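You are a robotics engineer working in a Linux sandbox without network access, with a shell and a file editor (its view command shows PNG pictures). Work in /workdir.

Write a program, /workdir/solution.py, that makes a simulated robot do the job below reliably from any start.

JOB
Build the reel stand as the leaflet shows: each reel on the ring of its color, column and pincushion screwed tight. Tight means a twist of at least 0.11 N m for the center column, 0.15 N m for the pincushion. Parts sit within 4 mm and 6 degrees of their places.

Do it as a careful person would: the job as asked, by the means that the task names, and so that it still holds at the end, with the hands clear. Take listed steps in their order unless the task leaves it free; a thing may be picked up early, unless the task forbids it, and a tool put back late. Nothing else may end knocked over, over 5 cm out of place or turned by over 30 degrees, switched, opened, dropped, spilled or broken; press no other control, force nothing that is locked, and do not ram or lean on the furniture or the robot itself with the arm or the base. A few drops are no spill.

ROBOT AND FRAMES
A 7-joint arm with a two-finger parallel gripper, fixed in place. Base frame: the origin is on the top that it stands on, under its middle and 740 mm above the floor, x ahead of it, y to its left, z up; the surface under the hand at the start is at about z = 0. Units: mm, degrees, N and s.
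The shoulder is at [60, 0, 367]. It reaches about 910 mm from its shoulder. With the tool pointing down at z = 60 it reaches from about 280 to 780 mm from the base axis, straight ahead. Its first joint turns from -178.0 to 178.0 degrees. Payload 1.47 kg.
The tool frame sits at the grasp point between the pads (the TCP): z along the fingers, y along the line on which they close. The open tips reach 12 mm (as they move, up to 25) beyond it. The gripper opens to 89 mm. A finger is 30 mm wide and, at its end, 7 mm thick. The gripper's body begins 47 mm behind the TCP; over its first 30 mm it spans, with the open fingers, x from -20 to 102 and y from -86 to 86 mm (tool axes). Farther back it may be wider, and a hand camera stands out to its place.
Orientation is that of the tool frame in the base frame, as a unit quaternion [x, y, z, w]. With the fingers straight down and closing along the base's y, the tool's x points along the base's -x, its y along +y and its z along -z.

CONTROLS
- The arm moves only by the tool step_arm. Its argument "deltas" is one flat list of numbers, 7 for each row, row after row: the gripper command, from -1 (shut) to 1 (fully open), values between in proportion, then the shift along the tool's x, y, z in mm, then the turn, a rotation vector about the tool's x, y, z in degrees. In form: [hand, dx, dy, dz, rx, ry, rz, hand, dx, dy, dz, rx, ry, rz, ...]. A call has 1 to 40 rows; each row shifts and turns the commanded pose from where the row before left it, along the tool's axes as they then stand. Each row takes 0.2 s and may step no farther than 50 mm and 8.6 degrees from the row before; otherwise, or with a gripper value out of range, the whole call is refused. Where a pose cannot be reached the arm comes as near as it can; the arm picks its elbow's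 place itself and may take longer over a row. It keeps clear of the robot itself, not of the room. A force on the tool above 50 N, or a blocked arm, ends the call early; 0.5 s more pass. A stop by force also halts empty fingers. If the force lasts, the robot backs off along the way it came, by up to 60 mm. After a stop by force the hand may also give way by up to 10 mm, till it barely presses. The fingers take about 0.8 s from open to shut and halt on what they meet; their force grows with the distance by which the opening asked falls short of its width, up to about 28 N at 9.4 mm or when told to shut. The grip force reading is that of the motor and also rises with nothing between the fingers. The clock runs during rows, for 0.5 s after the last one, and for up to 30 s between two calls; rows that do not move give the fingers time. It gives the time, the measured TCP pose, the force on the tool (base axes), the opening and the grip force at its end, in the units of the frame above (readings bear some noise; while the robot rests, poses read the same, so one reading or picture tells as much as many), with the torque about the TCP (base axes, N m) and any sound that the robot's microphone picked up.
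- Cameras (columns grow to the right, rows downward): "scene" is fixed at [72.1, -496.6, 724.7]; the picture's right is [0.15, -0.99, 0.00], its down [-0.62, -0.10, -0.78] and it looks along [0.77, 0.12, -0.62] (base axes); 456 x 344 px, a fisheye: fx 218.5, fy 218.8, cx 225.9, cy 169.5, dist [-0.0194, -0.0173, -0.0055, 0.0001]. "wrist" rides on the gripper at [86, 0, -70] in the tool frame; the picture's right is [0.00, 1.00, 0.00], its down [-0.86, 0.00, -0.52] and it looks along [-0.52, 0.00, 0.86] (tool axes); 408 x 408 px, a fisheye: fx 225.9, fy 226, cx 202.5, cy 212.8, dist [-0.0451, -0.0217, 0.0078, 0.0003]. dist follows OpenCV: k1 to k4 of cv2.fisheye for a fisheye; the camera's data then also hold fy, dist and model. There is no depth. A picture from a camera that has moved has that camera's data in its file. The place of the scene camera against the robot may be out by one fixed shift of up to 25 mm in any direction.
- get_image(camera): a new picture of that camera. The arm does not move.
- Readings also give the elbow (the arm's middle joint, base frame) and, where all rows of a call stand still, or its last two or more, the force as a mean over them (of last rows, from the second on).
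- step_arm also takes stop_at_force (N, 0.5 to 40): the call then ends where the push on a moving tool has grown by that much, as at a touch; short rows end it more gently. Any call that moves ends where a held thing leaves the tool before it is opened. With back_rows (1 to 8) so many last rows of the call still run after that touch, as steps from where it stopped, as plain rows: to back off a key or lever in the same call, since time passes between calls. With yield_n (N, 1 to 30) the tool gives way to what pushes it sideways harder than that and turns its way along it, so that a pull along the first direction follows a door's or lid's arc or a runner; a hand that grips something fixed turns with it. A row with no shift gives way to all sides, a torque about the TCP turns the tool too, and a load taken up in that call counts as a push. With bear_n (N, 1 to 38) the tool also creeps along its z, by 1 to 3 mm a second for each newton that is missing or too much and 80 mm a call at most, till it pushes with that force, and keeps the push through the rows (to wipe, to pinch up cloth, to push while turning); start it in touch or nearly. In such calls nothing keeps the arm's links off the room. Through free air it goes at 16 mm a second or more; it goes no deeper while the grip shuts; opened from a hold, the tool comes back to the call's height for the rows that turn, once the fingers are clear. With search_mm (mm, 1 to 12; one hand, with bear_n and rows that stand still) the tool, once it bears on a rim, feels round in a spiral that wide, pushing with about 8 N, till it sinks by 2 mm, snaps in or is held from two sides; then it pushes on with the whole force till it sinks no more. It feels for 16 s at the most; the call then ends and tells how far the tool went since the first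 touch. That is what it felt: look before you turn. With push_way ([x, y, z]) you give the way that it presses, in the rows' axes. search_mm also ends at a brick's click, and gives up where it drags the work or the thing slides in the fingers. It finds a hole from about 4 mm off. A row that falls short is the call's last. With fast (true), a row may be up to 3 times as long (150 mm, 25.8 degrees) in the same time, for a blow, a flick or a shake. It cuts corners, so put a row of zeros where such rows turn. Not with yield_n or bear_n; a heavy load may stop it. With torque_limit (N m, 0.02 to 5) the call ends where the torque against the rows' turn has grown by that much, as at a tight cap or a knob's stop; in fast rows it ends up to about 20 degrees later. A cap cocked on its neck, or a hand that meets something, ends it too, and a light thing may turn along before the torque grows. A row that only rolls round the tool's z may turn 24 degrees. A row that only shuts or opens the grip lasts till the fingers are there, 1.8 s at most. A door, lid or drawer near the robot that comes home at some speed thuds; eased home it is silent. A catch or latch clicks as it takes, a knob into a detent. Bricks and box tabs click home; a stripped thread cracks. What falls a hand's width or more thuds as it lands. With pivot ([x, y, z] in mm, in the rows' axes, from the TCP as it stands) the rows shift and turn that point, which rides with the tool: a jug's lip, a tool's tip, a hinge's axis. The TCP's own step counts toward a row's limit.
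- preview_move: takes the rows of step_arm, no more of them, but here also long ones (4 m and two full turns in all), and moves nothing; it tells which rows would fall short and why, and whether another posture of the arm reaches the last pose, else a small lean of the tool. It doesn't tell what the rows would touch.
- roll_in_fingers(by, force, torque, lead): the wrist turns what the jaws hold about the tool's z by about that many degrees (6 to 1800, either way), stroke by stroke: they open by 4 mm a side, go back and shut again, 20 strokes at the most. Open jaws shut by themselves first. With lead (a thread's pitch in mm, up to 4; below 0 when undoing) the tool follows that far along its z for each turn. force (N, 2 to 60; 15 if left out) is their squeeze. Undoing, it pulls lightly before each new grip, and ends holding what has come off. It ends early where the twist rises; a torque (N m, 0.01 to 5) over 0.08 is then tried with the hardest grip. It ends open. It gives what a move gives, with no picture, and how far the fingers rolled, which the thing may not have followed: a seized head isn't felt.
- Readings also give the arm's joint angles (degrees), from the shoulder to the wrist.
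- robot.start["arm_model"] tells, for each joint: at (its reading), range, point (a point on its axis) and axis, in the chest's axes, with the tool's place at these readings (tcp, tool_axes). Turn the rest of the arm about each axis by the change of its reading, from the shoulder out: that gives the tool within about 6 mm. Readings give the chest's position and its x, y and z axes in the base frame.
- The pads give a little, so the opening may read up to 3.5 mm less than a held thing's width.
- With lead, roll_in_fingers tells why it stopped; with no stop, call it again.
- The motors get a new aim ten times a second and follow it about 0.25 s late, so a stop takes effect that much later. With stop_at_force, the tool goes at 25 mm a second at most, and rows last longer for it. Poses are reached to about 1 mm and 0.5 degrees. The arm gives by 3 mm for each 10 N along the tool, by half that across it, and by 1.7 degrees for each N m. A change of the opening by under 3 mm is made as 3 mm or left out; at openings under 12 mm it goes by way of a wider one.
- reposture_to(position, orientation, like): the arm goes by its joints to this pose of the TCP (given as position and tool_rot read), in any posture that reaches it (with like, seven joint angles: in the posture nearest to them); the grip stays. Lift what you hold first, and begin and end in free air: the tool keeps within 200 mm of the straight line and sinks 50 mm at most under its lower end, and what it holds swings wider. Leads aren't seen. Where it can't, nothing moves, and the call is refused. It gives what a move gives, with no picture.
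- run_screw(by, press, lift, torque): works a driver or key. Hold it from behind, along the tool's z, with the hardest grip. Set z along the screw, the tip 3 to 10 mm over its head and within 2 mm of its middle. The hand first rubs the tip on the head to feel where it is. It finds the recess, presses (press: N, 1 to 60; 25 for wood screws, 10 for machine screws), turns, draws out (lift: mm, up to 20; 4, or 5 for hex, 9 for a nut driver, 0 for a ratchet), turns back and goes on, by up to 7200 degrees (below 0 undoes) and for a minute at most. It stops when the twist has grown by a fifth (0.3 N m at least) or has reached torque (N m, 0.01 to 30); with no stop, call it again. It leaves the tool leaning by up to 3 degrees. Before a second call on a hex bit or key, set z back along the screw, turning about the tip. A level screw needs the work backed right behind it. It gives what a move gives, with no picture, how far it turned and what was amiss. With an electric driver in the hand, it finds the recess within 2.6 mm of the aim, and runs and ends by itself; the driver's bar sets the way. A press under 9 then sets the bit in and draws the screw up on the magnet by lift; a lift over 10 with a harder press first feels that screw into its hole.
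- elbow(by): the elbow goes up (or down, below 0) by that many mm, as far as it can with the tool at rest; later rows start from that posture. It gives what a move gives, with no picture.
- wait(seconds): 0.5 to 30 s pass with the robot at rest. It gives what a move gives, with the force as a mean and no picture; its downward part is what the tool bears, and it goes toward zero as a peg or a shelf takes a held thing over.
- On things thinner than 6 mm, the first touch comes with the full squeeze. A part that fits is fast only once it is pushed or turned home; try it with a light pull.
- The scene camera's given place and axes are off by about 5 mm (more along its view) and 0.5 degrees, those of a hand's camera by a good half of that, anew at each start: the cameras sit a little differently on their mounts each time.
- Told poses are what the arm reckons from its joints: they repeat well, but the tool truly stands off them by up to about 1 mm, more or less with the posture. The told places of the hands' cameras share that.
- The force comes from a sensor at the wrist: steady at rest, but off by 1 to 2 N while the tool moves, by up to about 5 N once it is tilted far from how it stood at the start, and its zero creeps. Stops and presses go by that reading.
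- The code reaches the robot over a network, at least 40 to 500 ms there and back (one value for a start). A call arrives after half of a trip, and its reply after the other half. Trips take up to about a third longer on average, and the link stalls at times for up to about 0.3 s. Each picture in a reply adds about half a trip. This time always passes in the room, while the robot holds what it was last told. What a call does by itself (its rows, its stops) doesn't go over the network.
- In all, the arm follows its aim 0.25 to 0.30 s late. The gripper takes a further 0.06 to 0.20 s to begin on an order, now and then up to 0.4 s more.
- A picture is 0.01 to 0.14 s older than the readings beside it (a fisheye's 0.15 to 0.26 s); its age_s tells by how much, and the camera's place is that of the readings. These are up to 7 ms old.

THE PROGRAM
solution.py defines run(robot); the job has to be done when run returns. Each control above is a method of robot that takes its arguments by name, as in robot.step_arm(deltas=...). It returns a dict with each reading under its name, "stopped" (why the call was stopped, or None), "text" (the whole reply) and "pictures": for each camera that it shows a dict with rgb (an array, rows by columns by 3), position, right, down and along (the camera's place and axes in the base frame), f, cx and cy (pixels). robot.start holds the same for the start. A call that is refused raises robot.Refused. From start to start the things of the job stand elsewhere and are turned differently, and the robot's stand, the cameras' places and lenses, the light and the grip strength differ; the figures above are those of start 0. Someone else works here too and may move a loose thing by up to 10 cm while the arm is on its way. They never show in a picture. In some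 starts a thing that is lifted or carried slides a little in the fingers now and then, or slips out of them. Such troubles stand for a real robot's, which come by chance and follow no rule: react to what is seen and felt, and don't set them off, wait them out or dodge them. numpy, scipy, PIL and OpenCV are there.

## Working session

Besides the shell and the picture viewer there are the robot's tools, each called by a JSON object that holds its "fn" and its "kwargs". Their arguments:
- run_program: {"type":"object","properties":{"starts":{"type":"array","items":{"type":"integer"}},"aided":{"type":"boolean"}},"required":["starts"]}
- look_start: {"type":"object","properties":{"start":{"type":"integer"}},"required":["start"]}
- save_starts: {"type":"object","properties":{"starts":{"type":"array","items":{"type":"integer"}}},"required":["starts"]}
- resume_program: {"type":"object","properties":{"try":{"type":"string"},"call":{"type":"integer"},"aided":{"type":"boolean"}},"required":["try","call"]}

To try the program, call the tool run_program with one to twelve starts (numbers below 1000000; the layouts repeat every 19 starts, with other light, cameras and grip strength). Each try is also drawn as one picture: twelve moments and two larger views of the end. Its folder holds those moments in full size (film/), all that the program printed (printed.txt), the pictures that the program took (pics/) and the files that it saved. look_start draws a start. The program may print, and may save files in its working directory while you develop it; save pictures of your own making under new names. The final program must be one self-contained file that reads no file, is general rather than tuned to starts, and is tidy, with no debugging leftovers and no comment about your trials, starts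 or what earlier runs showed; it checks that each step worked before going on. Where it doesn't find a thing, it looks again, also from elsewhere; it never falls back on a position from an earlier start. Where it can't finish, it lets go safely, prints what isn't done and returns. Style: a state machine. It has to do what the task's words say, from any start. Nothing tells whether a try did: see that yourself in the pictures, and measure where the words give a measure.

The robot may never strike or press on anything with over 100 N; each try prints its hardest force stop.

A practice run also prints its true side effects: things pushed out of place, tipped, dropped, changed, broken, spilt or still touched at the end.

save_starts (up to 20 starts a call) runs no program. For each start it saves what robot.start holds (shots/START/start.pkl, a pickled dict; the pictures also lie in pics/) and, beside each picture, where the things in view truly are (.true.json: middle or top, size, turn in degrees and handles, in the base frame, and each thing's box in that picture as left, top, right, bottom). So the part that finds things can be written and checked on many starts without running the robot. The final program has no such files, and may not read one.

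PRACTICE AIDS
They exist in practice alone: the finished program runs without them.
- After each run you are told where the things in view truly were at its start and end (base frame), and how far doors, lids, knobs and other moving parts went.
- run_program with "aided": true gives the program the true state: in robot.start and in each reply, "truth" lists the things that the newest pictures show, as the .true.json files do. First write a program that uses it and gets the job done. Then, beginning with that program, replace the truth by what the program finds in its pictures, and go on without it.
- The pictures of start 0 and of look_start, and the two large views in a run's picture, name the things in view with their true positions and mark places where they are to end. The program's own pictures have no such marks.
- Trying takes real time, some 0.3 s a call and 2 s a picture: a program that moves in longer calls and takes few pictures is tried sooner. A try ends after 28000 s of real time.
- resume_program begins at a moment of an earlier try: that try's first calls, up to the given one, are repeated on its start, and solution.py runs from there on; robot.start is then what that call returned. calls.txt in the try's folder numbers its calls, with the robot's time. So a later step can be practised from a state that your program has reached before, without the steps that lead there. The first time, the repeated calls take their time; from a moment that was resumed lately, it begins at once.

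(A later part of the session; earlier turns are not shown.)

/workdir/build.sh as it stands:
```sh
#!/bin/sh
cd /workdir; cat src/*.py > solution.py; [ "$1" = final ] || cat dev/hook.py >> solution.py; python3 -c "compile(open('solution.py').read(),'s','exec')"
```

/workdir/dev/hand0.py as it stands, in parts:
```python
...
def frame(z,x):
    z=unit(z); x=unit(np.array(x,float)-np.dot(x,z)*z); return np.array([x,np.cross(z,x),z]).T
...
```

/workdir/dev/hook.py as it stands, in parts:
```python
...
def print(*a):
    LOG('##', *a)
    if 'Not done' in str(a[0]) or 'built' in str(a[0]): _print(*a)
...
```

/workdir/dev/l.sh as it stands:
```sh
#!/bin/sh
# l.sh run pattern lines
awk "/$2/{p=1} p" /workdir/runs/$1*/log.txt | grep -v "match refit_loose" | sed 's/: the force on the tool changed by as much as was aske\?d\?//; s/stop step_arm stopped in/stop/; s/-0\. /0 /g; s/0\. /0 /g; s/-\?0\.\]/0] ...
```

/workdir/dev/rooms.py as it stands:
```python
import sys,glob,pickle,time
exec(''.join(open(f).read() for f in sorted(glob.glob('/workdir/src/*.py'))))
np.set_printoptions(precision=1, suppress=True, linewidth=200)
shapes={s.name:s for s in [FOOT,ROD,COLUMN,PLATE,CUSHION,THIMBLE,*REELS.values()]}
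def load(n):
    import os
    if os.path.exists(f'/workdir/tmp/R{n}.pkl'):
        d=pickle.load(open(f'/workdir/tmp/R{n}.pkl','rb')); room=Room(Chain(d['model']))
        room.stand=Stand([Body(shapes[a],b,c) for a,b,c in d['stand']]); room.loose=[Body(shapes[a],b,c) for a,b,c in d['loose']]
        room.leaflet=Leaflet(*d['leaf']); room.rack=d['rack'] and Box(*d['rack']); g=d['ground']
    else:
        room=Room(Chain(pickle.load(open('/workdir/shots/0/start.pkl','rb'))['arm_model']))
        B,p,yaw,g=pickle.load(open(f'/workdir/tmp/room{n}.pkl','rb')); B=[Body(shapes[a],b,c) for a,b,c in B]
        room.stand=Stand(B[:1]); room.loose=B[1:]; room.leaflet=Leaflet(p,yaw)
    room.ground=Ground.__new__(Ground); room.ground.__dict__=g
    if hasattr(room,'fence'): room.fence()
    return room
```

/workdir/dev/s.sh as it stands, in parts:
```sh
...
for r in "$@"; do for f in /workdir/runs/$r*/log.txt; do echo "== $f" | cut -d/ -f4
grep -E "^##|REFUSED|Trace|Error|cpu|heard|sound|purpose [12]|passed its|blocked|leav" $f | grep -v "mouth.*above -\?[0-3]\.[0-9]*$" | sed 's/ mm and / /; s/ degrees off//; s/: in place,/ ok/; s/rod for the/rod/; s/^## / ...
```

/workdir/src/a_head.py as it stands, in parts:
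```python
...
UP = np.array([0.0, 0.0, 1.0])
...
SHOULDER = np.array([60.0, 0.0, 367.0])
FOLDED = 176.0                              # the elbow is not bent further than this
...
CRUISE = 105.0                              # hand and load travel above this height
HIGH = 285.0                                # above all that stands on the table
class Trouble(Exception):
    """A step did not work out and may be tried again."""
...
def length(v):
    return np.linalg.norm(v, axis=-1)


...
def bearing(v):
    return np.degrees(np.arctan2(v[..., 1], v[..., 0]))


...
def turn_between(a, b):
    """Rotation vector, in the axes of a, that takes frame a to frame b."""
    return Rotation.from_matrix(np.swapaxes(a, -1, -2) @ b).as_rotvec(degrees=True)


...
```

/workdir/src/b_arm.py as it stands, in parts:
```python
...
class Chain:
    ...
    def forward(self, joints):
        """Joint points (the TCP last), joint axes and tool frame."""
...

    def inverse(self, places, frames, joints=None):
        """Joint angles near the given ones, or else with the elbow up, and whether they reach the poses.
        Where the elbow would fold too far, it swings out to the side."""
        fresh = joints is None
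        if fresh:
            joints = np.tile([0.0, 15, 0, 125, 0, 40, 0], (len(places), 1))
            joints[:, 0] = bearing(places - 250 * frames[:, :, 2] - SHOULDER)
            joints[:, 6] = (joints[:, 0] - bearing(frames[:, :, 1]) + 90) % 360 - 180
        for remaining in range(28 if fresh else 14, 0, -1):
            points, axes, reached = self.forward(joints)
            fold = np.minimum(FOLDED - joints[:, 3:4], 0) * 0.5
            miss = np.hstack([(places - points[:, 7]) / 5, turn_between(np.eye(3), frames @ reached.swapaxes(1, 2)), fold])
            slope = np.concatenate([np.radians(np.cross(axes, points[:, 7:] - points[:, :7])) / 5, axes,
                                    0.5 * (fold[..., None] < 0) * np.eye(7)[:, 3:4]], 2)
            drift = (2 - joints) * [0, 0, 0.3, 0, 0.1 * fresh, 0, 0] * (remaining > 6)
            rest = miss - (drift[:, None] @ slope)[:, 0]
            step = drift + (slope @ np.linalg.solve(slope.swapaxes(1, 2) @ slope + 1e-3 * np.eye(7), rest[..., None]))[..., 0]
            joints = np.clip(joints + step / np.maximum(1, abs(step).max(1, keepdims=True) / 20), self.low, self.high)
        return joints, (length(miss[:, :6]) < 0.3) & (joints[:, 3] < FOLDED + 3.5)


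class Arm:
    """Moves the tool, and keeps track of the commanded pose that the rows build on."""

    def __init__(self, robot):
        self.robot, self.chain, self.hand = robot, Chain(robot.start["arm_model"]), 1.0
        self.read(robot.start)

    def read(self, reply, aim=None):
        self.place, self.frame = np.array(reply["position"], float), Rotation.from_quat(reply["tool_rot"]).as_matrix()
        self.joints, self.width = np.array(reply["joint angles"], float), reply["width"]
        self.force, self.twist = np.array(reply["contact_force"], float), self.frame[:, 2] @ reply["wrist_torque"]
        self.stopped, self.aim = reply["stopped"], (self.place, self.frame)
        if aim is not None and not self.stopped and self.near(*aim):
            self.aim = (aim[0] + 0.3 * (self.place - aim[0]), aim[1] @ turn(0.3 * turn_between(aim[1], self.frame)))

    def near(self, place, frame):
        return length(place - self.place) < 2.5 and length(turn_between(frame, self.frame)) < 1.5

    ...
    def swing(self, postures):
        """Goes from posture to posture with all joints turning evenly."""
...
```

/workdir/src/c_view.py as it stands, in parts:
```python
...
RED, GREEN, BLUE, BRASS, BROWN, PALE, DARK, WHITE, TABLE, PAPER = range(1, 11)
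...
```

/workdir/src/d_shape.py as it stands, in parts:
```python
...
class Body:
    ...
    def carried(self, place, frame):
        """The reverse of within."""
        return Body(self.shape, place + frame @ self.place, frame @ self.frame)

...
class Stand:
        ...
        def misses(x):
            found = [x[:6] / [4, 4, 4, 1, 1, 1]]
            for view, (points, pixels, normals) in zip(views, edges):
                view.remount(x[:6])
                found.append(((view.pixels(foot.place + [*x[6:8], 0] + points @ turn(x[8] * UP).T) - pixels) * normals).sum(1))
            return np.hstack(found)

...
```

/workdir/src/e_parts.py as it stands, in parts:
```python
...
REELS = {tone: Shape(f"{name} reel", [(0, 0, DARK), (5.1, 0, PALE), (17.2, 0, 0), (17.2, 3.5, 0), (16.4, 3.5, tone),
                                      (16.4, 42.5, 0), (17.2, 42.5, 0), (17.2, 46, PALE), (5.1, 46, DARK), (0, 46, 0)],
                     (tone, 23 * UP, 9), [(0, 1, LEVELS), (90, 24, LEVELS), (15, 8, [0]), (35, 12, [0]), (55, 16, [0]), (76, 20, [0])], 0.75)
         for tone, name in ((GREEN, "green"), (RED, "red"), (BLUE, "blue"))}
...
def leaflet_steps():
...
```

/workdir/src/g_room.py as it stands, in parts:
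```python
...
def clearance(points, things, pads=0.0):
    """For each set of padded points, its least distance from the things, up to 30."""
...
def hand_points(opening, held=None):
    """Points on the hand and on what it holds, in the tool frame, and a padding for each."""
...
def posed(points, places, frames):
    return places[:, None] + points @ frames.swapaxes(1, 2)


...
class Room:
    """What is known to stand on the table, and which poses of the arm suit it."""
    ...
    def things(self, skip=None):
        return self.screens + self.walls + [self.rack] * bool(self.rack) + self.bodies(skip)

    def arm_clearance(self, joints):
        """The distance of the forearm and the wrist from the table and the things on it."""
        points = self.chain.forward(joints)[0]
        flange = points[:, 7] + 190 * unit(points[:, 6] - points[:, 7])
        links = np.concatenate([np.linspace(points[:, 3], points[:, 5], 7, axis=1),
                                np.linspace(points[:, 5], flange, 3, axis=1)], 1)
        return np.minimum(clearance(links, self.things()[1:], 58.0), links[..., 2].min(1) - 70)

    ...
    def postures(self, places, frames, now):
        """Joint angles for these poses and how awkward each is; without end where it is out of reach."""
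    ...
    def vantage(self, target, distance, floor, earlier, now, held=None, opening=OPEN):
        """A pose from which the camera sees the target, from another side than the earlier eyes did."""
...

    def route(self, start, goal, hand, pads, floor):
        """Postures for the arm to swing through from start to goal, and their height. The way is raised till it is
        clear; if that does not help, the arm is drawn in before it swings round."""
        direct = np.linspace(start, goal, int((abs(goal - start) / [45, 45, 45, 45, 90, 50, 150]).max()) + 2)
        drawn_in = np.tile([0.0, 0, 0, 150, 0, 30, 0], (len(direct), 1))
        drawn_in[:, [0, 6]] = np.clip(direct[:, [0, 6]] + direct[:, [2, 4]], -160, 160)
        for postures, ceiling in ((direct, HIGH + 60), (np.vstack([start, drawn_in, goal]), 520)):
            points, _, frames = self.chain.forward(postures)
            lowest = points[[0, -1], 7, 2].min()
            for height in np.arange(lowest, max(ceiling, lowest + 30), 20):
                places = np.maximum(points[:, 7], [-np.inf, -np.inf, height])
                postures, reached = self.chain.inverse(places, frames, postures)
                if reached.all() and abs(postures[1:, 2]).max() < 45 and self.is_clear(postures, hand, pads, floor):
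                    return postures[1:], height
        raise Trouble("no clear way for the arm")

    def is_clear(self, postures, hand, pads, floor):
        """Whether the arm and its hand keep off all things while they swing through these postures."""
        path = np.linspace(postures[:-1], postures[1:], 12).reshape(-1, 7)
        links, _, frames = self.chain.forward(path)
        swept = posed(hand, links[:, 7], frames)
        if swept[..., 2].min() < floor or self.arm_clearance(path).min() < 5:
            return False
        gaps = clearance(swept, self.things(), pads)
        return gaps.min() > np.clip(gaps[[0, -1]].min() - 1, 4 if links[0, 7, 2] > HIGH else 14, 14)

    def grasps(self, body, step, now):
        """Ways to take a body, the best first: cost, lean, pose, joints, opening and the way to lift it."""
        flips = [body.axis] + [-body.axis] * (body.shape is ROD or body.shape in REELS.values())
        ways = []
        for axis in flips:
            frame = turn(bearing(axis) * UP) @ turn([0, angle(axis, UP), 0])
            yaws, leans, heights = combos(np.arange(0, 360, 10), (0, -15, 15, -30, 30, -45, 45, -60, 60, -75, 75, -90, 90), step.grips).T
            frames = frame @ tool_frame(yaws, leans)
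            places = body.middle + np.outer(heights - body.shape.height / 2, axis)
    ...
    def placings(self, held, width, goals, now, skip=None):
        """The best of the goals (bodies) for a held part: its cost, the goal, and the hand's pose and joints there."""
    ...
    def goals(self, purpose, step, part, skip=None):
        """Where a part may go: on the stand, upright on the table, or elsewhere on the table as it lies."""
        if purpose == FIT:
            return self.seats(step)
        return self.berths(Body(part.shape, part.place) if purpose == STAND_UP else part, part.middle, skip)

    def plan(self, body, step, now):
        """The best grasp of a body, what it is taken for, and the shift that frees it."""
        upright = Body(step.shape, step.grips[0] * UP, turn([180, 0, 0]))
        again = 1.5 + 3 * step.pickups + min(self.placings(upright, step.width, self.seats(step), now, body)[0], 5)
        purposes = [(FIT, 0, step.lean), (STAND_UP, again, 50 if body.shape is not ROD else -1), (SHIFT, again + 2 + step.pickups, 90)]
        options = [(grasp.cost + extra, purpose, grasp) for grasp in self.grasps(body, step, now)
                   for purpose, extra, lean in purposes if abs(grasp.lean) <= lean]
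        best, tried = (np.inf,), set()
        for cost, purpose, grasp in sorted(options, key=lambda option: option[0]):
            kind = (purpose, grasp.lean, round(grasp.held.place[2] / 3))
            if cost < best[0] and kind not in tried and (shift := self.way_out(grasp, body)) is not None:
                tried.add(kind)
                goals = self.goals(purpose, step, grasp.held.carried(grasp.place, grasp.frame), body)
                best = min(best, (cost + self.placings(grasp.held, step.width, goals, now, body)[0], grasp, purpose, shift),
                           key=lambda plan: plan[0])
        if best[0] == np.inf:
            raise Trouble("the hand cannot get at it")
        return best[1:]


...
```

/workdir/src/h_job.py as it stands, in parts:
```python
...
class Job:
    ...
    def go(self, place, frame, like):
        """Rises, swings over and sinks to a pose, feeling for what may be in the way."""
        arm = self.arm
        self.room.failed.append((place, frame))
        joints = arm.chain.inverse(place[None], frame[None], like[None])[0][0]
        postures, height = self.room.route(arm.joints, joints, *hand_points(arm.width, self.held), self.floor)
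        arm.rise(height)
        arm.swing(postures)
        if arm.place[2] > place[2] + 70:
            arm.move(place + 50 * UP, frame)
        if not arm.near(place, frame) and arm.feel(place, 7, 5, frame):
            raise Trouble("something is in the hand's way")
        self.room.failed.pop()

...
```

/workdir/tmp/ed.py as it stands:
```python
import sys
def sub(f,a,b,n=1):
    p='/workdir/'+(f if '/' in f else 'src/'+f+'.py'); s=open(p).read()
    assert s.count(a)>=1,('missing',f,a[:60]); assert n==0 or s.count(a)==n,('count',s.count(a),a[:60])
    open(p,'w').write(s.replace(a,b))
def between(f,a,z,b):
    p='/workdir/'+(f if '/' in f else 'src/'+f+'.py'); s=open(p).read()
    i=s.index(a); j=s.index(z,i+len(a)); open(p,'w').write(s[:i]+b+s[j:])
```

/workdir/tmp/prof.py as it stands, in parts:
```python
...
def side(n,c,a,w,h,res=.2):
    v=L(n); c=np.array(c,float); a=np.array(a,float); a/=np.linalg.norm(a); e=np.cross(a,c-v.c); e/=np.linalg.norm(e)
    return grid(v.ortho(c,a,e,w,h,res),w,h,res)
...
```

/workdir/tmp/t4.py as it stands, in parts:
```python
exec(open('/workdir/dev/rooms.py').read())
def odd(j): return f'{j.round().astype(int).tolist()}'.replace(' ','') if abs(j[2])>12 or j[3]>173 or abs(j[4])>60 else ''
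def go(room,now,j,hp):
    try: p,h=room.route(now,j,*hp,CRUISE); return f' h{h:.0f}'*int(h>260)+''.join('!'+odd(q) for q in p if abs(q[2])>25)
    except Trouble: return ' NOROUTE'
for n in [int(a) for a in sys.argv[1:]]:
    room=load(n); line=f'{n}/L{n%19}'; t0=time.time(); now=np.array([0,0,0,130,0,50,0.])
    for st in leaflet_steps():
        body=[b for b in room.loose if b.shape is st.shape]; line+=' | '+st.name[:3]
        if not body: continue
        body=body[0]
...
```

```bash
cd /workdir; export OMP_NUM_THREADS=1 OPENBLAS_NUM_THREADS=1; cat > tmp/t11.py <<'E'
exec(open('/workdir/dev/rooms.py').read())
room=load(52); st=leaflet_steps()[0]; body=[b for b in room.loose if b.shape is st.shape][0]; now=np.array([0,0,0,130,0,50,0.])
_,_,now=room.vantage(body.middle,170,CRUISE,[],now)
g,purpose,shift=room.plan(body,st,now); room.loose.remove(body)
c,goal,pl,fr,j=room.placings(g.held,st.width,room.goals(purpose,st,g.held.carried(g.place,g.frame)),g.joints)
ic0=Room.is_clear
def ic(self,postures,hand,pads,floor):
    path = np.linspace(postures[:-1], postures[1:], 12).reshape(-1, 7)
    links, _, frames = self.chain.forward(path); swept = posed(hand, links[:, 7], frames)
    if len(postures)>3 and round(links[0,7,2]) in (172,292):
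        print(postures.round(),self.chain.forward(postures)[0][:,7].round()); k=clearance(swept,self.things(),pads).argmin(); print(path[k].round(),links[k,7],frames[k])
    return False
Room.is_clear=ic
try: room.route(g.joints,j,*hand_points(st.width,g.held),CRUISE)
except Trouble: print()
Room.is_clear=ic0
pl0=Room.plan
def plan(s,b,st,now):
    r=pl0(s,b,st,now)
    if b.shape is REELS[GREEN]:
        G=s.grasps(b,st,now); print(b.middle,b.axis,b.lowest,r[1],[(float(g.lean),round(float(g.cost),1),round(float(s.placings(g.held,st.width,s.goals(1,st,b,b),now,b)[0]),1)) for g in G if abs(g.lean)<50][:4])
    return r
Room.plan=plan
src=open('tmp/t4.py').read().split('\n',1)[1].replace('in leaflet_steps()','in leaflet_steps()[:5]'); exec(src)
E
python3 tmp/t11.py 5
```

```text
[[ -19.   -0.    1.  147. -150.  -22.   80.]
 [ -15.   -3.    2.  150.    0.   33.  -71.]
 [  14.   -3.    2.  150.    0.   33.  -33.]
 [  43.   -3.    2.  150.    0.   33.    5.]
 [  43.   22.    3.  120.  -27.   26.   23.]] [[368. -15. 172.]
 [418. -82. 172.]
 [413. 101. 172.]
 [319. 260. 172.]
 [463. 388. 172.]]
[-17.  -1.   2. 148. -82.   3.  11.] [504.3 -60.2 213.3] [[ 0.5  0.7  0.5]
 [ 0.8 -0.5 -0.2]
 [ 0.1  0.5 -0.8]]
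[[ -16.  -13.    2.  136. -165.  -43.  102.]
 [ -15.  -17.    2.  141.    1.   57.  -72.]
 [  14.  -17.    2.  141.    1.   57.  -34.]
 [  43.  -17.    2.  141.    1.   57.    4.]
 [  45.   10.    2.  115.  -16.   42.   13.]] [[368. -15. 292.]
 [418. -82. 292.]
 [413. 101. 292.]
 [319. 260. 292.]
 [463. 388. 292.]]
[-15. -16.   2. 139. -75.  11.   7.] [572.3 -93.7 406.5] [[ 0.6  0.4  0.7]
 [ 0.8 -0.5 -0.4]
 [ 0.2  0.8 -0.6]]

[624.4  46.5  17.8] [ 0.8 -0.5  0.1] -1.1920846169734176 2 [(45.0, 6.3, 0.7), (45.0, 6.6, 0.7), (45.0, 6.6, 0.6), (45.0, 6.6, 0.7)]
[ 585.5 -170.8   19. ] [-0.9  0.3 -0.1] 3.552713678800501e-15 2 [(-45.0, 10.8, 0.7), (-45.0, 11.8, 0.7)]
[ 565.5 -190.8   19. ] [-0.9  0.4 -0.1] 0.0 2 [(-45.0, 7.5, inf), (-45.0, 8.5, inf), (-45.0, 8.8, 2.3), (-45.0, 10.1, 0.6)]
[ 585.5 -170.8   19. ] [-0.9  0.3 -0.1] 0.0 2 [(-45.0, 10.8, 0.7), (-45.0, 11.8, 0.7)]
5/L5 | cen S-90/7.1>0.9 U-45/3.3>0.7 | gre S-90/3.8>0.4 S-75/3.6>0.1 S-75/3.6>0.1 S-75/3.6>0.1 18
```

```bash
cd /workdir/tmp; cat > e4.py <<'E'
from ed import *
between('b_arm','''    def inverse(self''','''class Arm:''','''    def step_toward(self, joints, places, frames, weights, free, drift=0.0):
        """One step of the free joints toward the poses. Weights tell how much a miss counts: along x, y and z,
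        about them, and in the fold of the elbow. Returns the new joint angles and the misses."""
        points, axes, reached = self.forward(joints)
        fold = np.minimum(FOLDED - joints[:, 3:4], 0)
        miss = np.hstack([places - points[:, 7], turn_between(np.eye(3), frames @ reached.swapaxes(1, 2)), fold]) * weights
        slope = np.concatenate([np.radians(np.cross(axes, points[:, 7:] - points[:, :7])), axes,
                                (fold[..., None] < 0) * np.eye(7)[:, 3:4]], 2) * np.outer(free, weights)
        drift = (2 - joints) * drift
        rest = miss - (drift[:, None] @ slope)[:, 0]
        step = drift + (slope @ np.linalg.solve(slope.swapaxes(1, 2) @ slope + 1e-3 * np.eye(7), rest[..., None]))[..., 0]
        return np.clip(joints + step / np.maximum(1, abs(step).max(1, keepdims=True) / 20), self.low, self.high), miss

    def inverse(self, places, frames, joints=None):
        """Joint angles near the given ones, or else with the elbow up, and whether they reach the poses.
        Where the elbow would fold too far, it swings out to the side."""
        fresh = joints is None
        if fresh:
            joints = np.tile([0.0, 15, 0, 125, 0, 40, 0], (len(places), 1))
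            joints[:, 0] = bearing(places - 250 * frames[:, :, 2] - SHOULDER)
            joints[:, 6] = (joints[:, 0] - bearing(frames[:, :, 1]) + 90) % 360 - 180
        for remaining in range(28 if fresh else 14, 0, -1):
            drift = np.array([0, 0, 0.3, 0, 0.1, 0, 0]) * (fresh and remaining > 6)
            joints, miss = self.step_toward(joints, places, frames, [0.2, 0.2, 0.2, 1, 1, 1, 0.5], np.ones(7), drift)
        return joints, (length(miss[:, :6]) < 0.3) & (joints[:, 3] < FOLDED + 3.5)

    def raised(self, joints, height):
        """These postures with the tool lifted to a height. It may tilt for that, but the wrist never flips over."""
        points, _, frames = self.forward(joints)
        places = np.maximum(points[:, 7], [-np.inf, -np.inf, height])
        for _ in range(8):
            joints = self.step_toward(joints, places, frames, [0.6, 0.6, 2, 1, 1, 1, 6], [1, 1, 0, 1, 0, 1, 0])[0]
        return joints


''')
between('g_room','''    def route(self, start''','''    def grasps(self''','''    def route(self, start, goal, hand, pads, floor):
        """Postures for the arm to swing through from start to goal. The way is raised till it is clear; if that
        does not help, the arm is drawn in before it swings round."""
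        direct = np.linspace(start, goal, int((abs(goal - start) / [45, 45, 45, 45, 90, 50, 150]).max()) + 2)
        drawn_in = np.tile([0.0, 0, 0, 150, 0, 30, 0], (len(direct), 1))
        drawn_in[:, [0, 6]] = np.clip(direct[:, [0, 6]] + direct[:, [2, 4]], -160, 160)
        low, high = np.sort(self.chain.forward(direct)[0][[0, -1], 7, 2])
        for way, ceiling in ((direct, max(high, HIGH) + 60), (np.vstack([start, drawn_in, goal]), 520)):
            for height in np.arange(low, ceiling, 20):
                postures = np.vstack([start, self.chain.raised(way, height), goal])
                if self.is_clear(postures, hand, pads, floor):
                    return postures[1:][abs(np.diff(postures, axis=0)).max(1) > 0.3]
        raise Trouble("no clear way for the arm")

    def is_clear(self, postures, hand, pads, floor):
        """Whether the arm and its hand keep off all things while they swing through these postures.
        But for the first and the last leg, the hand also stays above the floor."""
        path = np.linspace(postures[:-1], postures[1:], 12, axis=1).reshape(-1, 7)
        links, _, frames = self.chain.forward(path)
        swept = posed(hand, links[:, 7], frames)
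        if swept[12:-12, :, 2].min() < floor or self.arm_clearance(path).min() < 5:
            return False
        gaps = clearance(swept, self.things(), pads)
        first, last = np.minimum([gaps[0] - 3, gaps[-1] - 3], 14)
        return gaps[:12].min() > first and gaps[-12:].min() > last and gaps[12:-12].min() > max(min(first, last), 8)

''')
sub('g_room',"again + 2 + step.pickups, 90)","again + 2 + 4 * step.pickups, 90)")
between('h_job','''        joints = arm.chain.inverse(place[None]''','''        if not arm.near(place, frame) and''','''        hand, pads = hand_points(arm.width, self.held)
        above = np.clip(self.floor - (place + hand @ frame.T)[:, 2].min(), 0, 50) * UP
        joints = arm.chain.inverse((place + above)[None], frame[None], like[None])[0][0]
        arm.swing(self.room.route(arm.joints, joints, hand, pads, self.floor))
''')
E
python3 e4.py; cd ..; python3 - <<'E'
s=open('/workdir/tmp/t4.py').read()
a=s.index('def go('); b=s.index('for n in')
s=s[:a]+'''def go(room,now,j,hp):
    P,_,F=room.chain.forward(j[None]); pl,fr=P[0,7],F[0]
    j=room.chain.inverse((pl+np.clip(CRUISE-(pl+hp[0]@fr.T)[:,2].min(),0,50)*UP)[None],fr[None],j[None])[0][0]
    P,_,F=room.chain.forward(now[None])
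    if P[0,7,2]<100: now=room.chain.inverse(P[:,7]+35*UP,F,now[None])[0][0]
    try: p=room.route(now,j,*hp,CRUISE); h=room.chain.forward(p)[0][:,7,2].max(); return f' h{h:.0f}'*int(h>260)+f' n{len(p)}'*(len(p)>5)+''.join('!'+odd(q) for q in p if abs(q[2])>25 or q[3]>178)
    except Trouble: return ' NOROUTE'
'''+s[b:]
open('/workdir/tmp/t4.py','w').write(s)
E
export OMP_NUM_THREADS=1 OPENBLAS_NUM_THREADS=1; (python3 tmp/t4.py 2 5 7 6 3 1 8 19 42 > tmp/o1.txt 2>&1 &  python3 tmp/t4.py 47 49 50 51 52 53 55 > tmp/o2.txt 2>&1; wait); cat tmp/o1.txt tmp/o2.txt | sed 's/ | gre | red | blu |/ |/; s/U-45.3.3>0.7/U/; s/[/>][0-9]*\.[0-9]//g; s/\([0-9]\)\[[-0-9,]*\]/\1/g'
```

```text
2/L2 | cen S-90 U F-15 | gre | red | blu F-15 | thi U0 F-30![67,-29,-39,177,-66,61,-21]![61,-16,-39,176,-66,44,-21] | top F0 | pin U-30 F0 26
5/L5 | cen S-90 n6 U | gre S-90 S-75 U-45 | red F-15 | blu | thi F-30 | top | pin![-76,-25,31,173,29,35,-8]![-95,-43,60,175,55,46,-20]![-95,-32,60,176,55,34,-20] F0 22
7/L7 | cen![-111,13,29,177,-30,-49,-26]![-114,21,29,174,-30,-38,-26] U-45 | gre F-30 | red | blu | thi F-30 | top F0 | pin![-61,-33,47,175,41,37,24]![-60,-24,47,176,41,27,24] F0 17
6/L6 | cen S-90 U | gre | red | blu F15 | thi F0 | top | pin 17
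3/L3 | cen S-90 U | thi F0 | top U-15 | pin U-15 22
1/L1 | cen S-90 U | gre F-15 | red | blu F15 | thi S-90 F-45 | top F0 | pin 17
8/L8 | cen S-90 U-45 | gre | red | blu S-75 U-45 | thi F0 | top | pin 20
19/L0 | cen U-45 | gre | red | blu F-15 | thi F0 | top U15 | pin 17
42/L4 | cen S-75 U-45 | gre | red | blu![-72,48,45,113,6,1,-64]![-72,55,45,112,6,-4,-64] U-45![-65,45,41,107,5,7,-65] | thi![-97,-28,26,176,23,32,57]![-97,-22,26,176,23,25,57] F0 | top | pin 19
47/L9 | cen U-45 | gre S-90 U-45 | red | blu | thi F0 | top | pin 19
49/L11 | cen S-90 n6 U-45 | gre S-90 S-75![-27,9,25,132,-11,27,3]![-65,47,50,154,-19,-57,-20]![-71,60,50,145,-19,-34,-20] U-45![-55,45,47,148,-17,-60,-22]![-11,17,32,114,-12,54,-15] | red | blu | thi F-30 | top U-15 | pin U-30 24
50/L12 | cen S-90 U-45 | gre S-90 U-45 | red | blu | thi F0 | top | pin 20
51/L13 | cen U-45 | gre S75 U-45 | red | blu | thi F-15 | top | pin 20
52/L14 | cen S-90 U | gre | red | blu![33,34,30,138,-23,-26,-23]![32,42,30,135,-23,-25,-23] U-45![41,31,26,135,-19,-26,-26] | thi U-30 F0 | top U-15 | pin U-30 25
53/L15 | cen S75 U-45 | rod![134,34,-26,118,0,3,33]![135,40,-26,117,0,-1,33] F-60 | rod | rod | gre U-45 | red | blu | thi F-30 | top![-23,-29,31,176,28,33,20]![-23,-22,31,176,28,25,20] F0 | pin![-3,-33,47,175,41,37,22]![-2,-24,47,176,41,27,22] F0 20
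55/L17 | cen S90![-66,35,46,147,-21,-35,-44]![-69,49,46,139,-21,-21,-44] U-45![-55,34,40,143,-18,-38,-47]![-12,19,27,117,-14,44,-34] | thi F-30 | top F0 | pin 18
```

```bash
cd /workdir; ./build.sh
```

```text
(no output)
```

{"fn": "run_program", "kwargs": {"starts": [2,5,7,9,10,11], "aided": true}}

```text
start 2: the program ran to its end; ended at 1360 s after 893 calls; force stops 0; side effects: none; picture: runs/021_start2/film.png
truly, at the start (base frame, mm): brass rod middle [523.0, 127.0, 52.0], turned 45.0 degrees; cotton reel middle [513.0, 246.0, 23.0], turned 37.0 degrees; brass rod middle [488.0, 92.0, 52.0], turned 45.0 degrees; cotton reel middle [317.0, 103.0, 23.0], turned 135.0 degrees; brass rod middle [453.0, 57.0, 52.0], turned 45.0 degrees; cotton reel middle [572.0, 203.0, 23.0], turned 173.0 degrees; top plate middle [105.0, -245.0, 26.0], turned -132.0 degrees; thimble middle [86.0, -159.0, 19.0], turned 48.0 degrees; center column middle [241.0, -294.0, 13.0], turned 126.0 degrees; pincushion middle [150.0, -129.0, 31.0], turned 48.0 degrees; reel board middle [460.0, 120.0, 16.0], turned -135.0 degrees; small neck band middle [635.0, 69.0, 2.0], its own corners [[554.0, 37.0, 1.0], [600.0, -10.0, 1.0], [603.0, -11.0, 2.0], [555.0, 35.0, 3.0]], 56% lying open; stand foot middle [290.0, -35.0, 21.0], turned -135.0 degrees; grey cardigan middle [639.0, 363.0, 28.0], its own corners (two of the hem, then the upper outer ends) [[697.0, 410.0, 3.0], [633.0, 258.0, 3.0], [600.0, 326.0, 5.0], [600.0, 405.0, 2.0]], the middle of its top edge [699.0, 342.0, 2.0], 16% lying open
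truly, at the end (base frame, mm): cotton reel middle [309.0, -5.0, 49.0], turned 87.0 degrees; cotton reel middle [238.0, -19.0, 49.0], turned 126.0 degrees; cotton reel middle [262.0, 49.0, 49.0], turned -136.0 degrees; top plate middle [270.0, 7.0, 95.0], turned -111.0 degrees; thimble middle [320.0, 51.0, 37.0], turned 176.0 degrees; pincushion middle [494.0, -96.0, 23.0], turned 67.0 degrees; small neck band middle [635.0, 69.0, 2.0], its own corners [[554.0, 37.0, 1.0], [600.0, -10.0, 1.0], [603.0, -11.0, 2.0], [555.0, 35.0, 3.0]], 56% lying open; reel board middle [460.0, 120.0, 16.0], turned -135.0 degrees; stand foot middle [269.0, 8.0, 21.0], turned 130.0 degrees; stand leaflet middle [307.0, -398.0, 133.0], turned -131.0 degrees
Not done: pincushion.

start 5: the program ran to its end; ended at 1342 s after 887 calls; force stops 0; side effects: none; picture: runs/021_start5/film.png
truly, at the start (base frame, mm): brass rod middle [559.0, 92.0, 52.0], turned 45.0 degrees; cotton reel middle [418.0, 141.0, 27.0], turned 162.0 degrees; brass rod middle [523.0, 56.0, 52.0], turned 45.0 degrees; cotton reel middle [625.0, 46.0, 19.0], turned -127.0 degrees; brass rod middle [488.0, 21.0, 52.0], turned 45.0 degrees; cotton reel middle [585.0, 188.0, 23.0], turned 85.0 degrees; top plate middle [138.0, -286.0, 26.0], turned -135.0 degrees; center column middle [231.0, -381.0, 13.0], turned -70.0 degrees; pincushion middle [187.0, -173.0, 31.0], turned 45.0 degrees; reel board middle [495.0, 85.0, 16.0], turned -135.0 degrees; stand foot middle [325.0, -71.0, 21.0], turned -135.0 degrees; small neck band middle [671.0, 33.0, 2.0], its own corners [[590.0, 2.0, 1.0], [636.0, -46.0, 1.0], [639.0, -47.0, 2.0], [591.0, -1.0, 3.0]], 56% lying open
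truly, at the end (base frame, mm): cotton reel middle [354.0, -99.0, 49.0], turned -156.0 degrees; cotton reel middle [285.0, -82.0, 49.0], turned -40.0 degrees; top plate middle [324.0, -70.0, 95.0], turned -15.0 degrees; pincushion middle [324.0, -71.0, 127.0], turned -48.0 degrees; stand foot middle [324.0, -71.0, 21.0], turned -135.0 degrees; top parts board middle [170.0, -255.0, 9.0], turned -135.0 degrees; reel board middle [495.0, 85.0, 16.0], turned -135.0 degrees; stand leaflet middle [340.0, -437.0, 133.0], turned -135.0 degrees
The reel stand is built.

start 7: the program ran to its end; ended at 1506 s after 939 calls; force stops 0; side effects: none; picture: runs/021_start7/film.png
truly, at the start (base frame, mm): brass rod middle [638.0, 157.0, 52.0], turned 49.0 degrees; cotton reel middle [492.0, 226.0, 23.0], turned 15.0 degrees; brass rod middle [605.0, 120.0, 52.0], turned 49.0 degrees; cotton reel middle [444.0, 94.0, 27.0], turned -108.0 degrees; brass rod middle [572.0, 82.0, 52.0], turned 49.0 degrees; cotton reel middle [557.0, 309.0, 23.0], turned 83.0 degrees; top plate middle [209.0, -216.0, 26.0], turned -135.0 degrees; thimble middle [193.0, -129.0, 19.0], turned 45.0 degrees; pincushion middle [258.0, -103.0, 31.0], turned 45.0 degrees; reel board middle [575.0, 146.0, 16.0], turned -131.0 degrees; grey cardigan middle [745.0, 399.0, 28.0], its own corners (two of the hem, then the upper outer ends) [[803.0, 445.0, 3.0], [739.0, 293.0, 3.0], [706.0, 361.0, 5.0], [706.0, 440.0, 2.0]], the middle of its top edge [805.0, 377.0, 2.0], 16% lying open; stand foot middle [396.0, 0.0, 21.0], turned -135.0 degrees
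truly, at the end (base frame, mm): cotton reel middle [404.0, 39.0, 49.0], turned -11.0 degrees; brass rod middle [404.0, 39.0, 54.0], turned 30.0 degrees; cotton reel middle [425.0, -28.0, 49.0], turned 32.0 degrees; cotton reel middle [356.0, -12.0, 49.0], turned 141.0 degrees; top plate middle [394.0, -1.0, 95.0], turned -130.0 degrees; thimble middle [348.0, 45.0, 37.0], turned 172.0 degrees; center column middle [395.0, 0.0, 71.0], turned -137.0 degrees; pincushion middle [395.0, 0.0, 127.0], turned -61.0 degrees; stand foot middle [395.0, 0.0, 21.0], turned -135.0 degrees; reel board middle [575.0, 146.0, 16.0], turned -131.0 degrees; top parts board middle [240.0, -184.0, 9.0], turned -135.0 degrees
The reel stand is built.

start 9: the program ran to its end; ended at 1170 s after 741 calls; force stops 0; side effects: none; picture: runs/021_start9/film.png
truly, at the start (base frame, mm): brass rod middle [610.0, -330.0, 52.0], turned 0.0 degrees; cotton reel middle [581.0, -247.0, 31.0], turned 173.0 degrees; brass rod middle [560.0, -330.0, 52.0], turned 0.0 degrees; cotton reel middle [512.0, -174.0, 17.0], turned 4.0 degrees; brass rod middle [510.0, -330.0, 52.0], turned 0.0 degrees; cotton reel middle [646.0, -287.0, 31.0], turned 20.0 degrees; top plate middle [45.0, -300.0, 26.0], turned 180.0 degrees; thimble middle [95.0, -228.0, 19.0], turned 0.0 degrees; center column middle [173.0, -398.0, 19.0], turned -131.0 degrees; pincushion middle [160.0, -255.0, 31.0], turned 0.0 degrees; stand foot middle [330.0, -280.0, 21.0], turned 180.0 degrees; stand leaflet middle [58.0, -559.0, 133.0], turned 178.0 degrees; reel board middle [560.0, -290.0, 16.0], turned -180.0 degrees; top parts board middle [90.0, -300.0, 9.0], turned 180.0 degrees; small neck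 band middle [647.0, -450.0, 2.0], its own corners [[568.0, -415.0, 1.0], [567.0, -481.0, 1.0], [568.0, -484.0, 2.0], [568.0, -418.0, 3.0]], 56% lying open
truly, at the end (base frame, mm): cotton reel middle [367.0, -261.0, 49.0], turned 152.0 degrees; cotton reel middle [295.0, -259.0, 49.0], turned 119.0 degrees; top plate middle [330.0, -280.0, 95.0], turned 171.0 degrees; thimble middle [329.0, -214.0, 37.0], turned -122.0 degrees; pincushion middle [330.0, -280.0, 127.0], turned -20.0 degrees; stand foot middle [330.0, -280.0, 21.0], turned 180.0 degrees; reel board middle [560.0, -290.0, 16.0], turned -180.0 degrees; top parts board middle [91.0, -301.0, 9.0], turned 180.0 degrees; small neck band middle [647.0, -450.0, 2.0], its own corners [[568.0, -415.0, 1.0], [567.0, -481.0, 1.0], [568.0, -484.0, 2.0], [568.0, -418.0, 3.0]], 56% lying open
The reel stand is built.

start 10: the program ran to its end; ended at 2425 s after 1348 calls; force stops 0; side effects: none; picture: runs/021_start10/film.png
truly, at the start (base frame, mm): brass rod middle [660.0, -330.0, 52.0], turned 0.0 degrees; cotton reel middle [747.0, -308.0, 23.0], turned 13.0 degrees; brass rod middle [610.0, -330.0, 52.0], turned 0.0 degrees; cotton reel middle [491.0, -398.0, 17.0], turned 101.0 degrees; brass rod middle [560.0, -330.0, 52.0], turned 0.0 degrees; cotton reel middle [627.0, -263.0, 31.0], turned 111.0 degrees; top plate middle [97.0, -284.0, 26.0], turned 177.0 degrees; thimble middle [151.0, -215.0, 19.0], turned -3.0 degrees; center column middle [250.0, -405.0, 13.0], turned -44.0 degrees; pincushion middle [214.0, -245.0, 31.0], turned -3.0 degrees
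truly, at the end (base frame, mm): brass rod middle [345.0, -260.0, 54.0], turned 100.0 degrees; cotton reel middle [415.0, -261.0, 49.0], turned -97.0 degrees; cotton reel middle [379.0, -321.0, 49.0], turned -73.0 degrees; brass rod middle [378.0, -321.0, 54.0], turned 41.0 degrees; cotton reel middle [345.0, -260.0, 49.0], turned 170.0 degrees; top plate middle [435.0, -206.0, 44.0], turned -93.0 degrees; thimble middle [379.0, -215.0, 37.0], turned -128.0 degrees; center column middle [380.0, -280.0, 71.0], turned 86.0 degrees; pincushion middle [214.0, -245.0, 31.0], turned -3.0 degrees; top parts board middle [142.0, -286.0, 9.0], turned 177.0 degrees; stand foot middle [380.0, -280.0, 21.0], turned 180.0 degrees; orange shorts middle [-145.0, -225.0, 42.0], its own corners (two of the hem, then the upper outer ends) [[-117.0, -177.0, 1.0], [-201.0, -211.0, 1.0], [-169.0, -263.0, 4.0], [-120.0, -262.0, 1.0]], the middle of its top edge [-125.0, -299.0, 2.0], 19% lying open
ws, others)
  File "solution.py", line 685, in settle
    body = fit(body, views, SLIDING if body.tilt < 0.5 and body.shape is not ROD else [4, 4, 2, 4, 4, 4], others)
  File "solution.py", line 516, in fit
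    rates, offsets, weights, step = np.vstack(rates), np.hstack(offsets), np.hstack(weights), np.zeros(6)
                                    ~~~~~~~~~^^^^^^^
    return _nx.concatenate(arrs, 0, dtype=dtype, casting=casting)
           ~~~~~~~~~~~~~~~^^^^^^^^^^^^^^^^^^^^^^^^^^^^^^^^^^^^^^^
ValueError: need at least one array to concatenate

start 11: the program ran to its end; ended at 76 s after 66 calls; force stops 5, the hardest at 56 N; side effects: none; picture: runs/021_start11/film.png
truly, at the start (base frame, mm): brass rod middle [594.0, 198.0, 52.0], turned 45.0 degrees; cotton reel middle [511.0, 185.0, 31.0], turned 62.0 degrees; brass rod middle [559.0, 162.0, 52.0], turned 45.0 degrees; cotton reel middle [681.0, 168.0, 19.0], turned -108.0 degrees; brass rod middle [523.0, 127.0, 52.0], turned 45.0 degrees; cotton reel middle [469.0, 266.0, 26.0], turned 178.0 degrees; top plate middle [180.0, -173.0, 26.0], turned -127.0 degrees; thimble middle [153.0, -89.0, 19.0], turned 53.0 degrees; center column middle [215.0, -265.0, 21.0], turned 172.0 degrees; pincushion middle [214.0, -54.0, 31.0], turned 53.0 degrees; stand leaflet middle [364.0, -331.0, 133.0], turned -137.0 degrees; stand foot middle [361.0, 35.0, 21.0], turned -135.0 degrees; top parts board middle [207.0, -137.0, 9.0], turned -127.0 degrees
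truly, at the end (base frame, mm): cotton reel middle [511.0, 185.0, 31.0], turned 62.0 degrees; cotton reel middle [681.0, 168.0, 19.0], turned -108.0 degrees; cotton reel middle [469.0, 266.0, 26.0], turned 178.0 degrees; top plate middle [180.0, -173.0, 26.0], turned -127.0 degrees; thimble middle [153.0, -89.0, 19.0], turned 53.0 degrees; center column middle [215.0, -265.0, 21.0], turned 172.0 degrees; pincushion middle [214.0, -54.0, 31.0], turned 53.0 degrees; orange shorts middle [-49.0, -297.0, 42.0], its own corners (two of the hem, then the upper outer ends) [[-64.0, -244.0, 1.0], [-99.0, -327.0, 1.0], [-40.0, -341.0, 4.0], [-5.0, -305.0, 1.0]], the middle of its top edge [17.0, -335.0, 2.0], 19% lying open
Not done: centre column, rod for the green reel, rod for the red reel, rod for the blue reel, green reel, red reel, blue reel, thimble, top plate, pincushion.
```

```bash
cd /workdir; sed -i "s/; s\/  \*\/ \/g' | cut -c1-110/; s\/  *\/ \/g; s\/ ok [0-2]\\\\.[0-9] [0-2]\\\\.[0-9]\/ ok\/; s\/tightened with \/\/; s\/^ *held.*purpose\/P\/' | cut -c1-90/" dev/s.sh; cat dev/s.sh; dev/s.sh 021
```

```text
#!/bin/sh
# short view of a run's log
for r in "$@"; do for f in /workdir/runs/$r*/log.txt; do echo "== $f" | cut -d/ -f4
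grep -E "^##|REFUSED|Trace|Error|cpu|heard|sound|purpose [12]|passed its|blocked|leav" $f | grep -v "mouth.*above -\?[0-3]\.[0-9]*$" | sed 's/ mm and / /; s/ degrees off//; s/: in place,/ ok/; s/rod for the/rod/; s/^## //; s/  */ /g; s/ ok [0-2]\.[0-9] [0-2]\.[0-9]/ ok/; s/tightened with //; s/^ *held.*purpose/P/' | cut -c1-90 | uniq -c | sed 's/^ *1 //; s/^ *//' | tr '\n' ';'; echo; done; done
021_start10
P 2 [ -66. 26. 0. 132. -1. 22. -110.];centre column: the arm was stopped (the held thing left the tool; the commanded pose is no;P 1 [-56. 51. 27. 137. -24. -37. -30.];SLID [ 0.8 -0.9 24.3] at 179;centre column ok, 0.25 N m;rod green reel ok;rod red reel ok;rod blue reel ok;P 2 [-44. 44. 0. 101. -0. 35. -54.];P 1 [-16. 47. 2. 137. 1. -51. -2.];green reel ok;red reel ok;blue reel ok;thimble ok;SLID [0.1 0.9 2.4] at 707;SLID [ 0.6 -0.7 2.6] at 722;top plate: it does not go on;top plate: the arm was stopped (the held thing left the tool; the commanded pose is now th;top plate: not at its place;SLID [2.6 0.2 2.7] at 1036;SLID [ 2.7 -0.1 6. ] at 1171;top plate: it does not go on;top plate: the arm was stopped (the held thing left the tool; the commanded pose is now th;top plate: not at its place;Traceback (most recent call last):;ValueError: need at least one array to concatenate;cpu 281;
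021_start11
stop reposture_to the force on the tool passed its limit at 50 N (the readings are from [;centre column: the arm was stopped (the force on the tool passed its limit at 50 N (the re;stop reposture_to the force on the tool passed its limit at 50 N (the readings are from [;centre column: the arm was stopped (the force on the tool passed its limit at 50 N (the re;stop reposture_to the force on the tool passed its limit at 56 N (the readings are from [;centre column: the arm was stopped (the force on the tool passed its limit at 56 N (the re;stop step_arm stopped in row 2: the force on the tool passed its limit at 55 N (the [-127;2 centre column: something is in the hand's way;stop step_arm stopped in row 2: the force on the tool passed its limit at 54 N (the [-128;3 centre column: something is in the hand's way;Not done: centre column, rod green reel, rod for the red reel, rod for the blue reel, gree;cpu 5;
021_start2
P 2 [ -71. 21. 11. 167. 4. -27. -101.];P 1 [ 41. 47. 3. 133. 2. -45. -3.];centre column: the arm does not reach its goal;REFUSED reposture_to it found no way there; nothing moved;centre column ok, 0.32 N m;rod green reel ok;rod red reel ok;rod blue reel ok;P 1 [ 22. 4. -0. 167. 1. 9. -45.];green reel ok;red reel ok;blue reel ok;thimble ok;REFUSED reposture_to it found no way there; nothing moved;top plate ok;P 1 [-39. 7. 0. 160. -15. 43. -7.];8 pincushion: no clear way for the arm;Not done: pincushion.;cpu 81;
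021_start5
P 2 [-66. 24. 1. 154. 6. -18. 89.];P 1 [-11. 47. 1. 135. -0. -47. -1.];centre column ok, 0.31 N m;rod green reel ok;rod red reel ok;rod blue reel ok;P 2 [ 9. 39. -2. 112. -4. 26. 45.];P 1 [-54. 50. 22. 137. -22. -42. 4.];green reel ok;red reel ok;blue reel ok;P 1 [-80. 2. 5. 169. 24. 22. 14.];2  REFUSED reposture_to it found no way there; nothing moved;thimble ok;top plate ok;2  REFUSED reposture_to it found no way there; nothing moved;stop step_arm stopped in row 2: the arm was blocked (arm near the robot's body); the [ 18;pincushion: the fingers met something above it;2  REFUSED reposture_to it found no way there; nothing moved;stop step_arm stopped in row 2: the arm was blocked (arm near the robot's body); the [ 18;pincushion: the fingers met something above it;2  REFUSED reposture_to it found no way there; nothing moved;pincushion ok 3.0 0.3, 0.64 N m;The reel stand is built.;cpu 80;
021_start7
P 1 [-102. 37. 24. 167. -19. -47. -36.];centre column ok, 0.27 N m;rod green reel ok;rod red reel ok;rod blue reel ok;P 2 [ 21. 20. -6. 153. 2. -4. -35.];P 1 [ 55. 55. -5. 83. -11. 86. 150.];green reel ok;red reel ok;blue reel ok;thimble ok;top plate: it does not go on;top plate ok;2  REFUSED reposture_to it found no way there; nothing moved;pincushion ok, 0.52 N m;The reel stand is built.;cpu 95;
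021_start9
P 1 [-113. 36. 20. 159. -22. -43. -43.];centre column ok, 0.23 N m;rod green reel ok;rod red reel ok;rod blue reel ok;P 2 [ -24. 33. 2. 123. -2. 25. -115.];P 1 [ -4. 46. 2. 138. 1. -49. -2.];green reel ok;red reel ok;blue reel ok;thimble ok;top plate ok;pincushion ok, 0.47 N m;The reel stand is built.;cpu 64;
```

```bash
cd /workdir; dev/l.sh 021_start11 "find_foot" 14; echo; dev/l.sh 021_start2 "insert centre" 26; grep -n "stand \[" runs/021_start2/log.txt | awk '{print $1,$3,$4,$5,$6}' | awk '($4>2||$4<-2)' | head
```

```text
[0 0s] find_foot centre column
 find foot [(1.04, [358, 36, 13], 0), (0.37, [657, 133, 13], 0)]
 stop reposture_to the force on the tool passed its limit at 50 N (the readings are from [ -99.1 -371.7 328.4] [ 0.1 0.1 -0.5] [-0.03, 0.0, 0.0] 88.80
## centre column: the arm was stopped (the force on the tool passed its limit at 50 N (the readings are from after the stop); the commanded pose is no
[38 55s] recover centre column
[38 55s] find_foot centre column
 stop reposture_to the force on the tool passed its limit at 50 N (the readings are from [-112.8 -363.7 327.9] [-0.5 0.6 -0.5] [-0.08, -0.06, 0.03] 88
## centre column: the arm was stopped (the force on the tool passed its limit at 50 N (the readings are from after the stop); the commanded pose is no
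[41 58s] recover centre column
[41 58s] find_foot centre column
 stop reposture_to the force on the tool passed its limit at 56 N (the readings are from [-124.4 -357.4 328.8] [ 0 1. -0.5] [-0.09, 0.03, 0.01] 88.80
## centre column: the arm was stopped (the force on the tool passed its limit at 56 N (the readings are from after the stop); the commanded pose is no
[45 60s] recover centre column
[45 60s] find_foot centre column

[178 263s] insert centre column
 inhand [0 0 0] [ 0 0 0] m 0.74 T[ 1. 0.5 -0.6] tilt 0/0 tt [-0.1 -0.6 6. ]
 stand [0.1 0.1] -0.10 m 1.07 True T[ 0.7 0 -0.4] tilt 0/0
 inhand [0 0 0] [0 0 0] m 0.70 T[ 0.7 -0.4 0.3] tilt 0/0 tt [ 0.7 -0.8 6.9]
 stand [0 -0.2] 0.10 m 1.07 True T[ 0.6 -0.2 -0.4] tilt 0/0
 stop row 14 [289.9 -35.7 81.4] [ 0.3 -1.5 -3.1] [-0.13, -0.02, 0.0] 25.50
 lower: mouth [0 0] above -0.20
[191 282s] screw centre column
 fingers rolled: 120.0
 fingers rolled: 900.0
 stop roll_in_fingers the twist at the wrist rose to the torque asked for [280 -37.6 75.9] [-0.2 -0.1 -0.1] [0.02, -0.02, -0.02] 38.50
 fingers rolled: 1.0
[205 378s] tighten centre column
## centre column: the arm does not reach its goal
[236 413s] recover centre column
 letgo [-20 1. 10 176. -3. 4. 54.]
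[240 418s] check centre column
 stand [0 0] 0.00 m 0.13 False T[ 4.6 -8.2 -0.4] tilt 0/0
 find foot [(0.93, [287, -27, 13], 0), (0.17, [290, 68, 13], 0), (0.12, [139, -174, 13], 0)]
 stand [0 0] 0.00 m 0.93 True T[ 0.9 0 -0.4] tilt 0/0
[259 438s] check centre column
 stand [-0.1 -0.2] -0.10 m 1.09 True T[ 0.8 -0.2 -0.4] tilt 0/0
 match check centre column 0.84
[266 449s] take_up_screw centre column
[271 459s] screw centre column
 fingers rolled: 120.0
97: [-0.1 -0. ] 0.00
113: [0.2 0. ] -0.00
140: [0.1 0. ] -0.00
176: [0.2 0. ] 0.00
198: [-0.2 0. ] 0.00
205: [-0.1 -0. ] 0.00
223: [ 0.1 -0.3] 0.10
245: [-0.2 -0. ] 0.00
250: [ 0.1 -0.1] 0.10
269: [ 0.5 -0.3] 0.10
```

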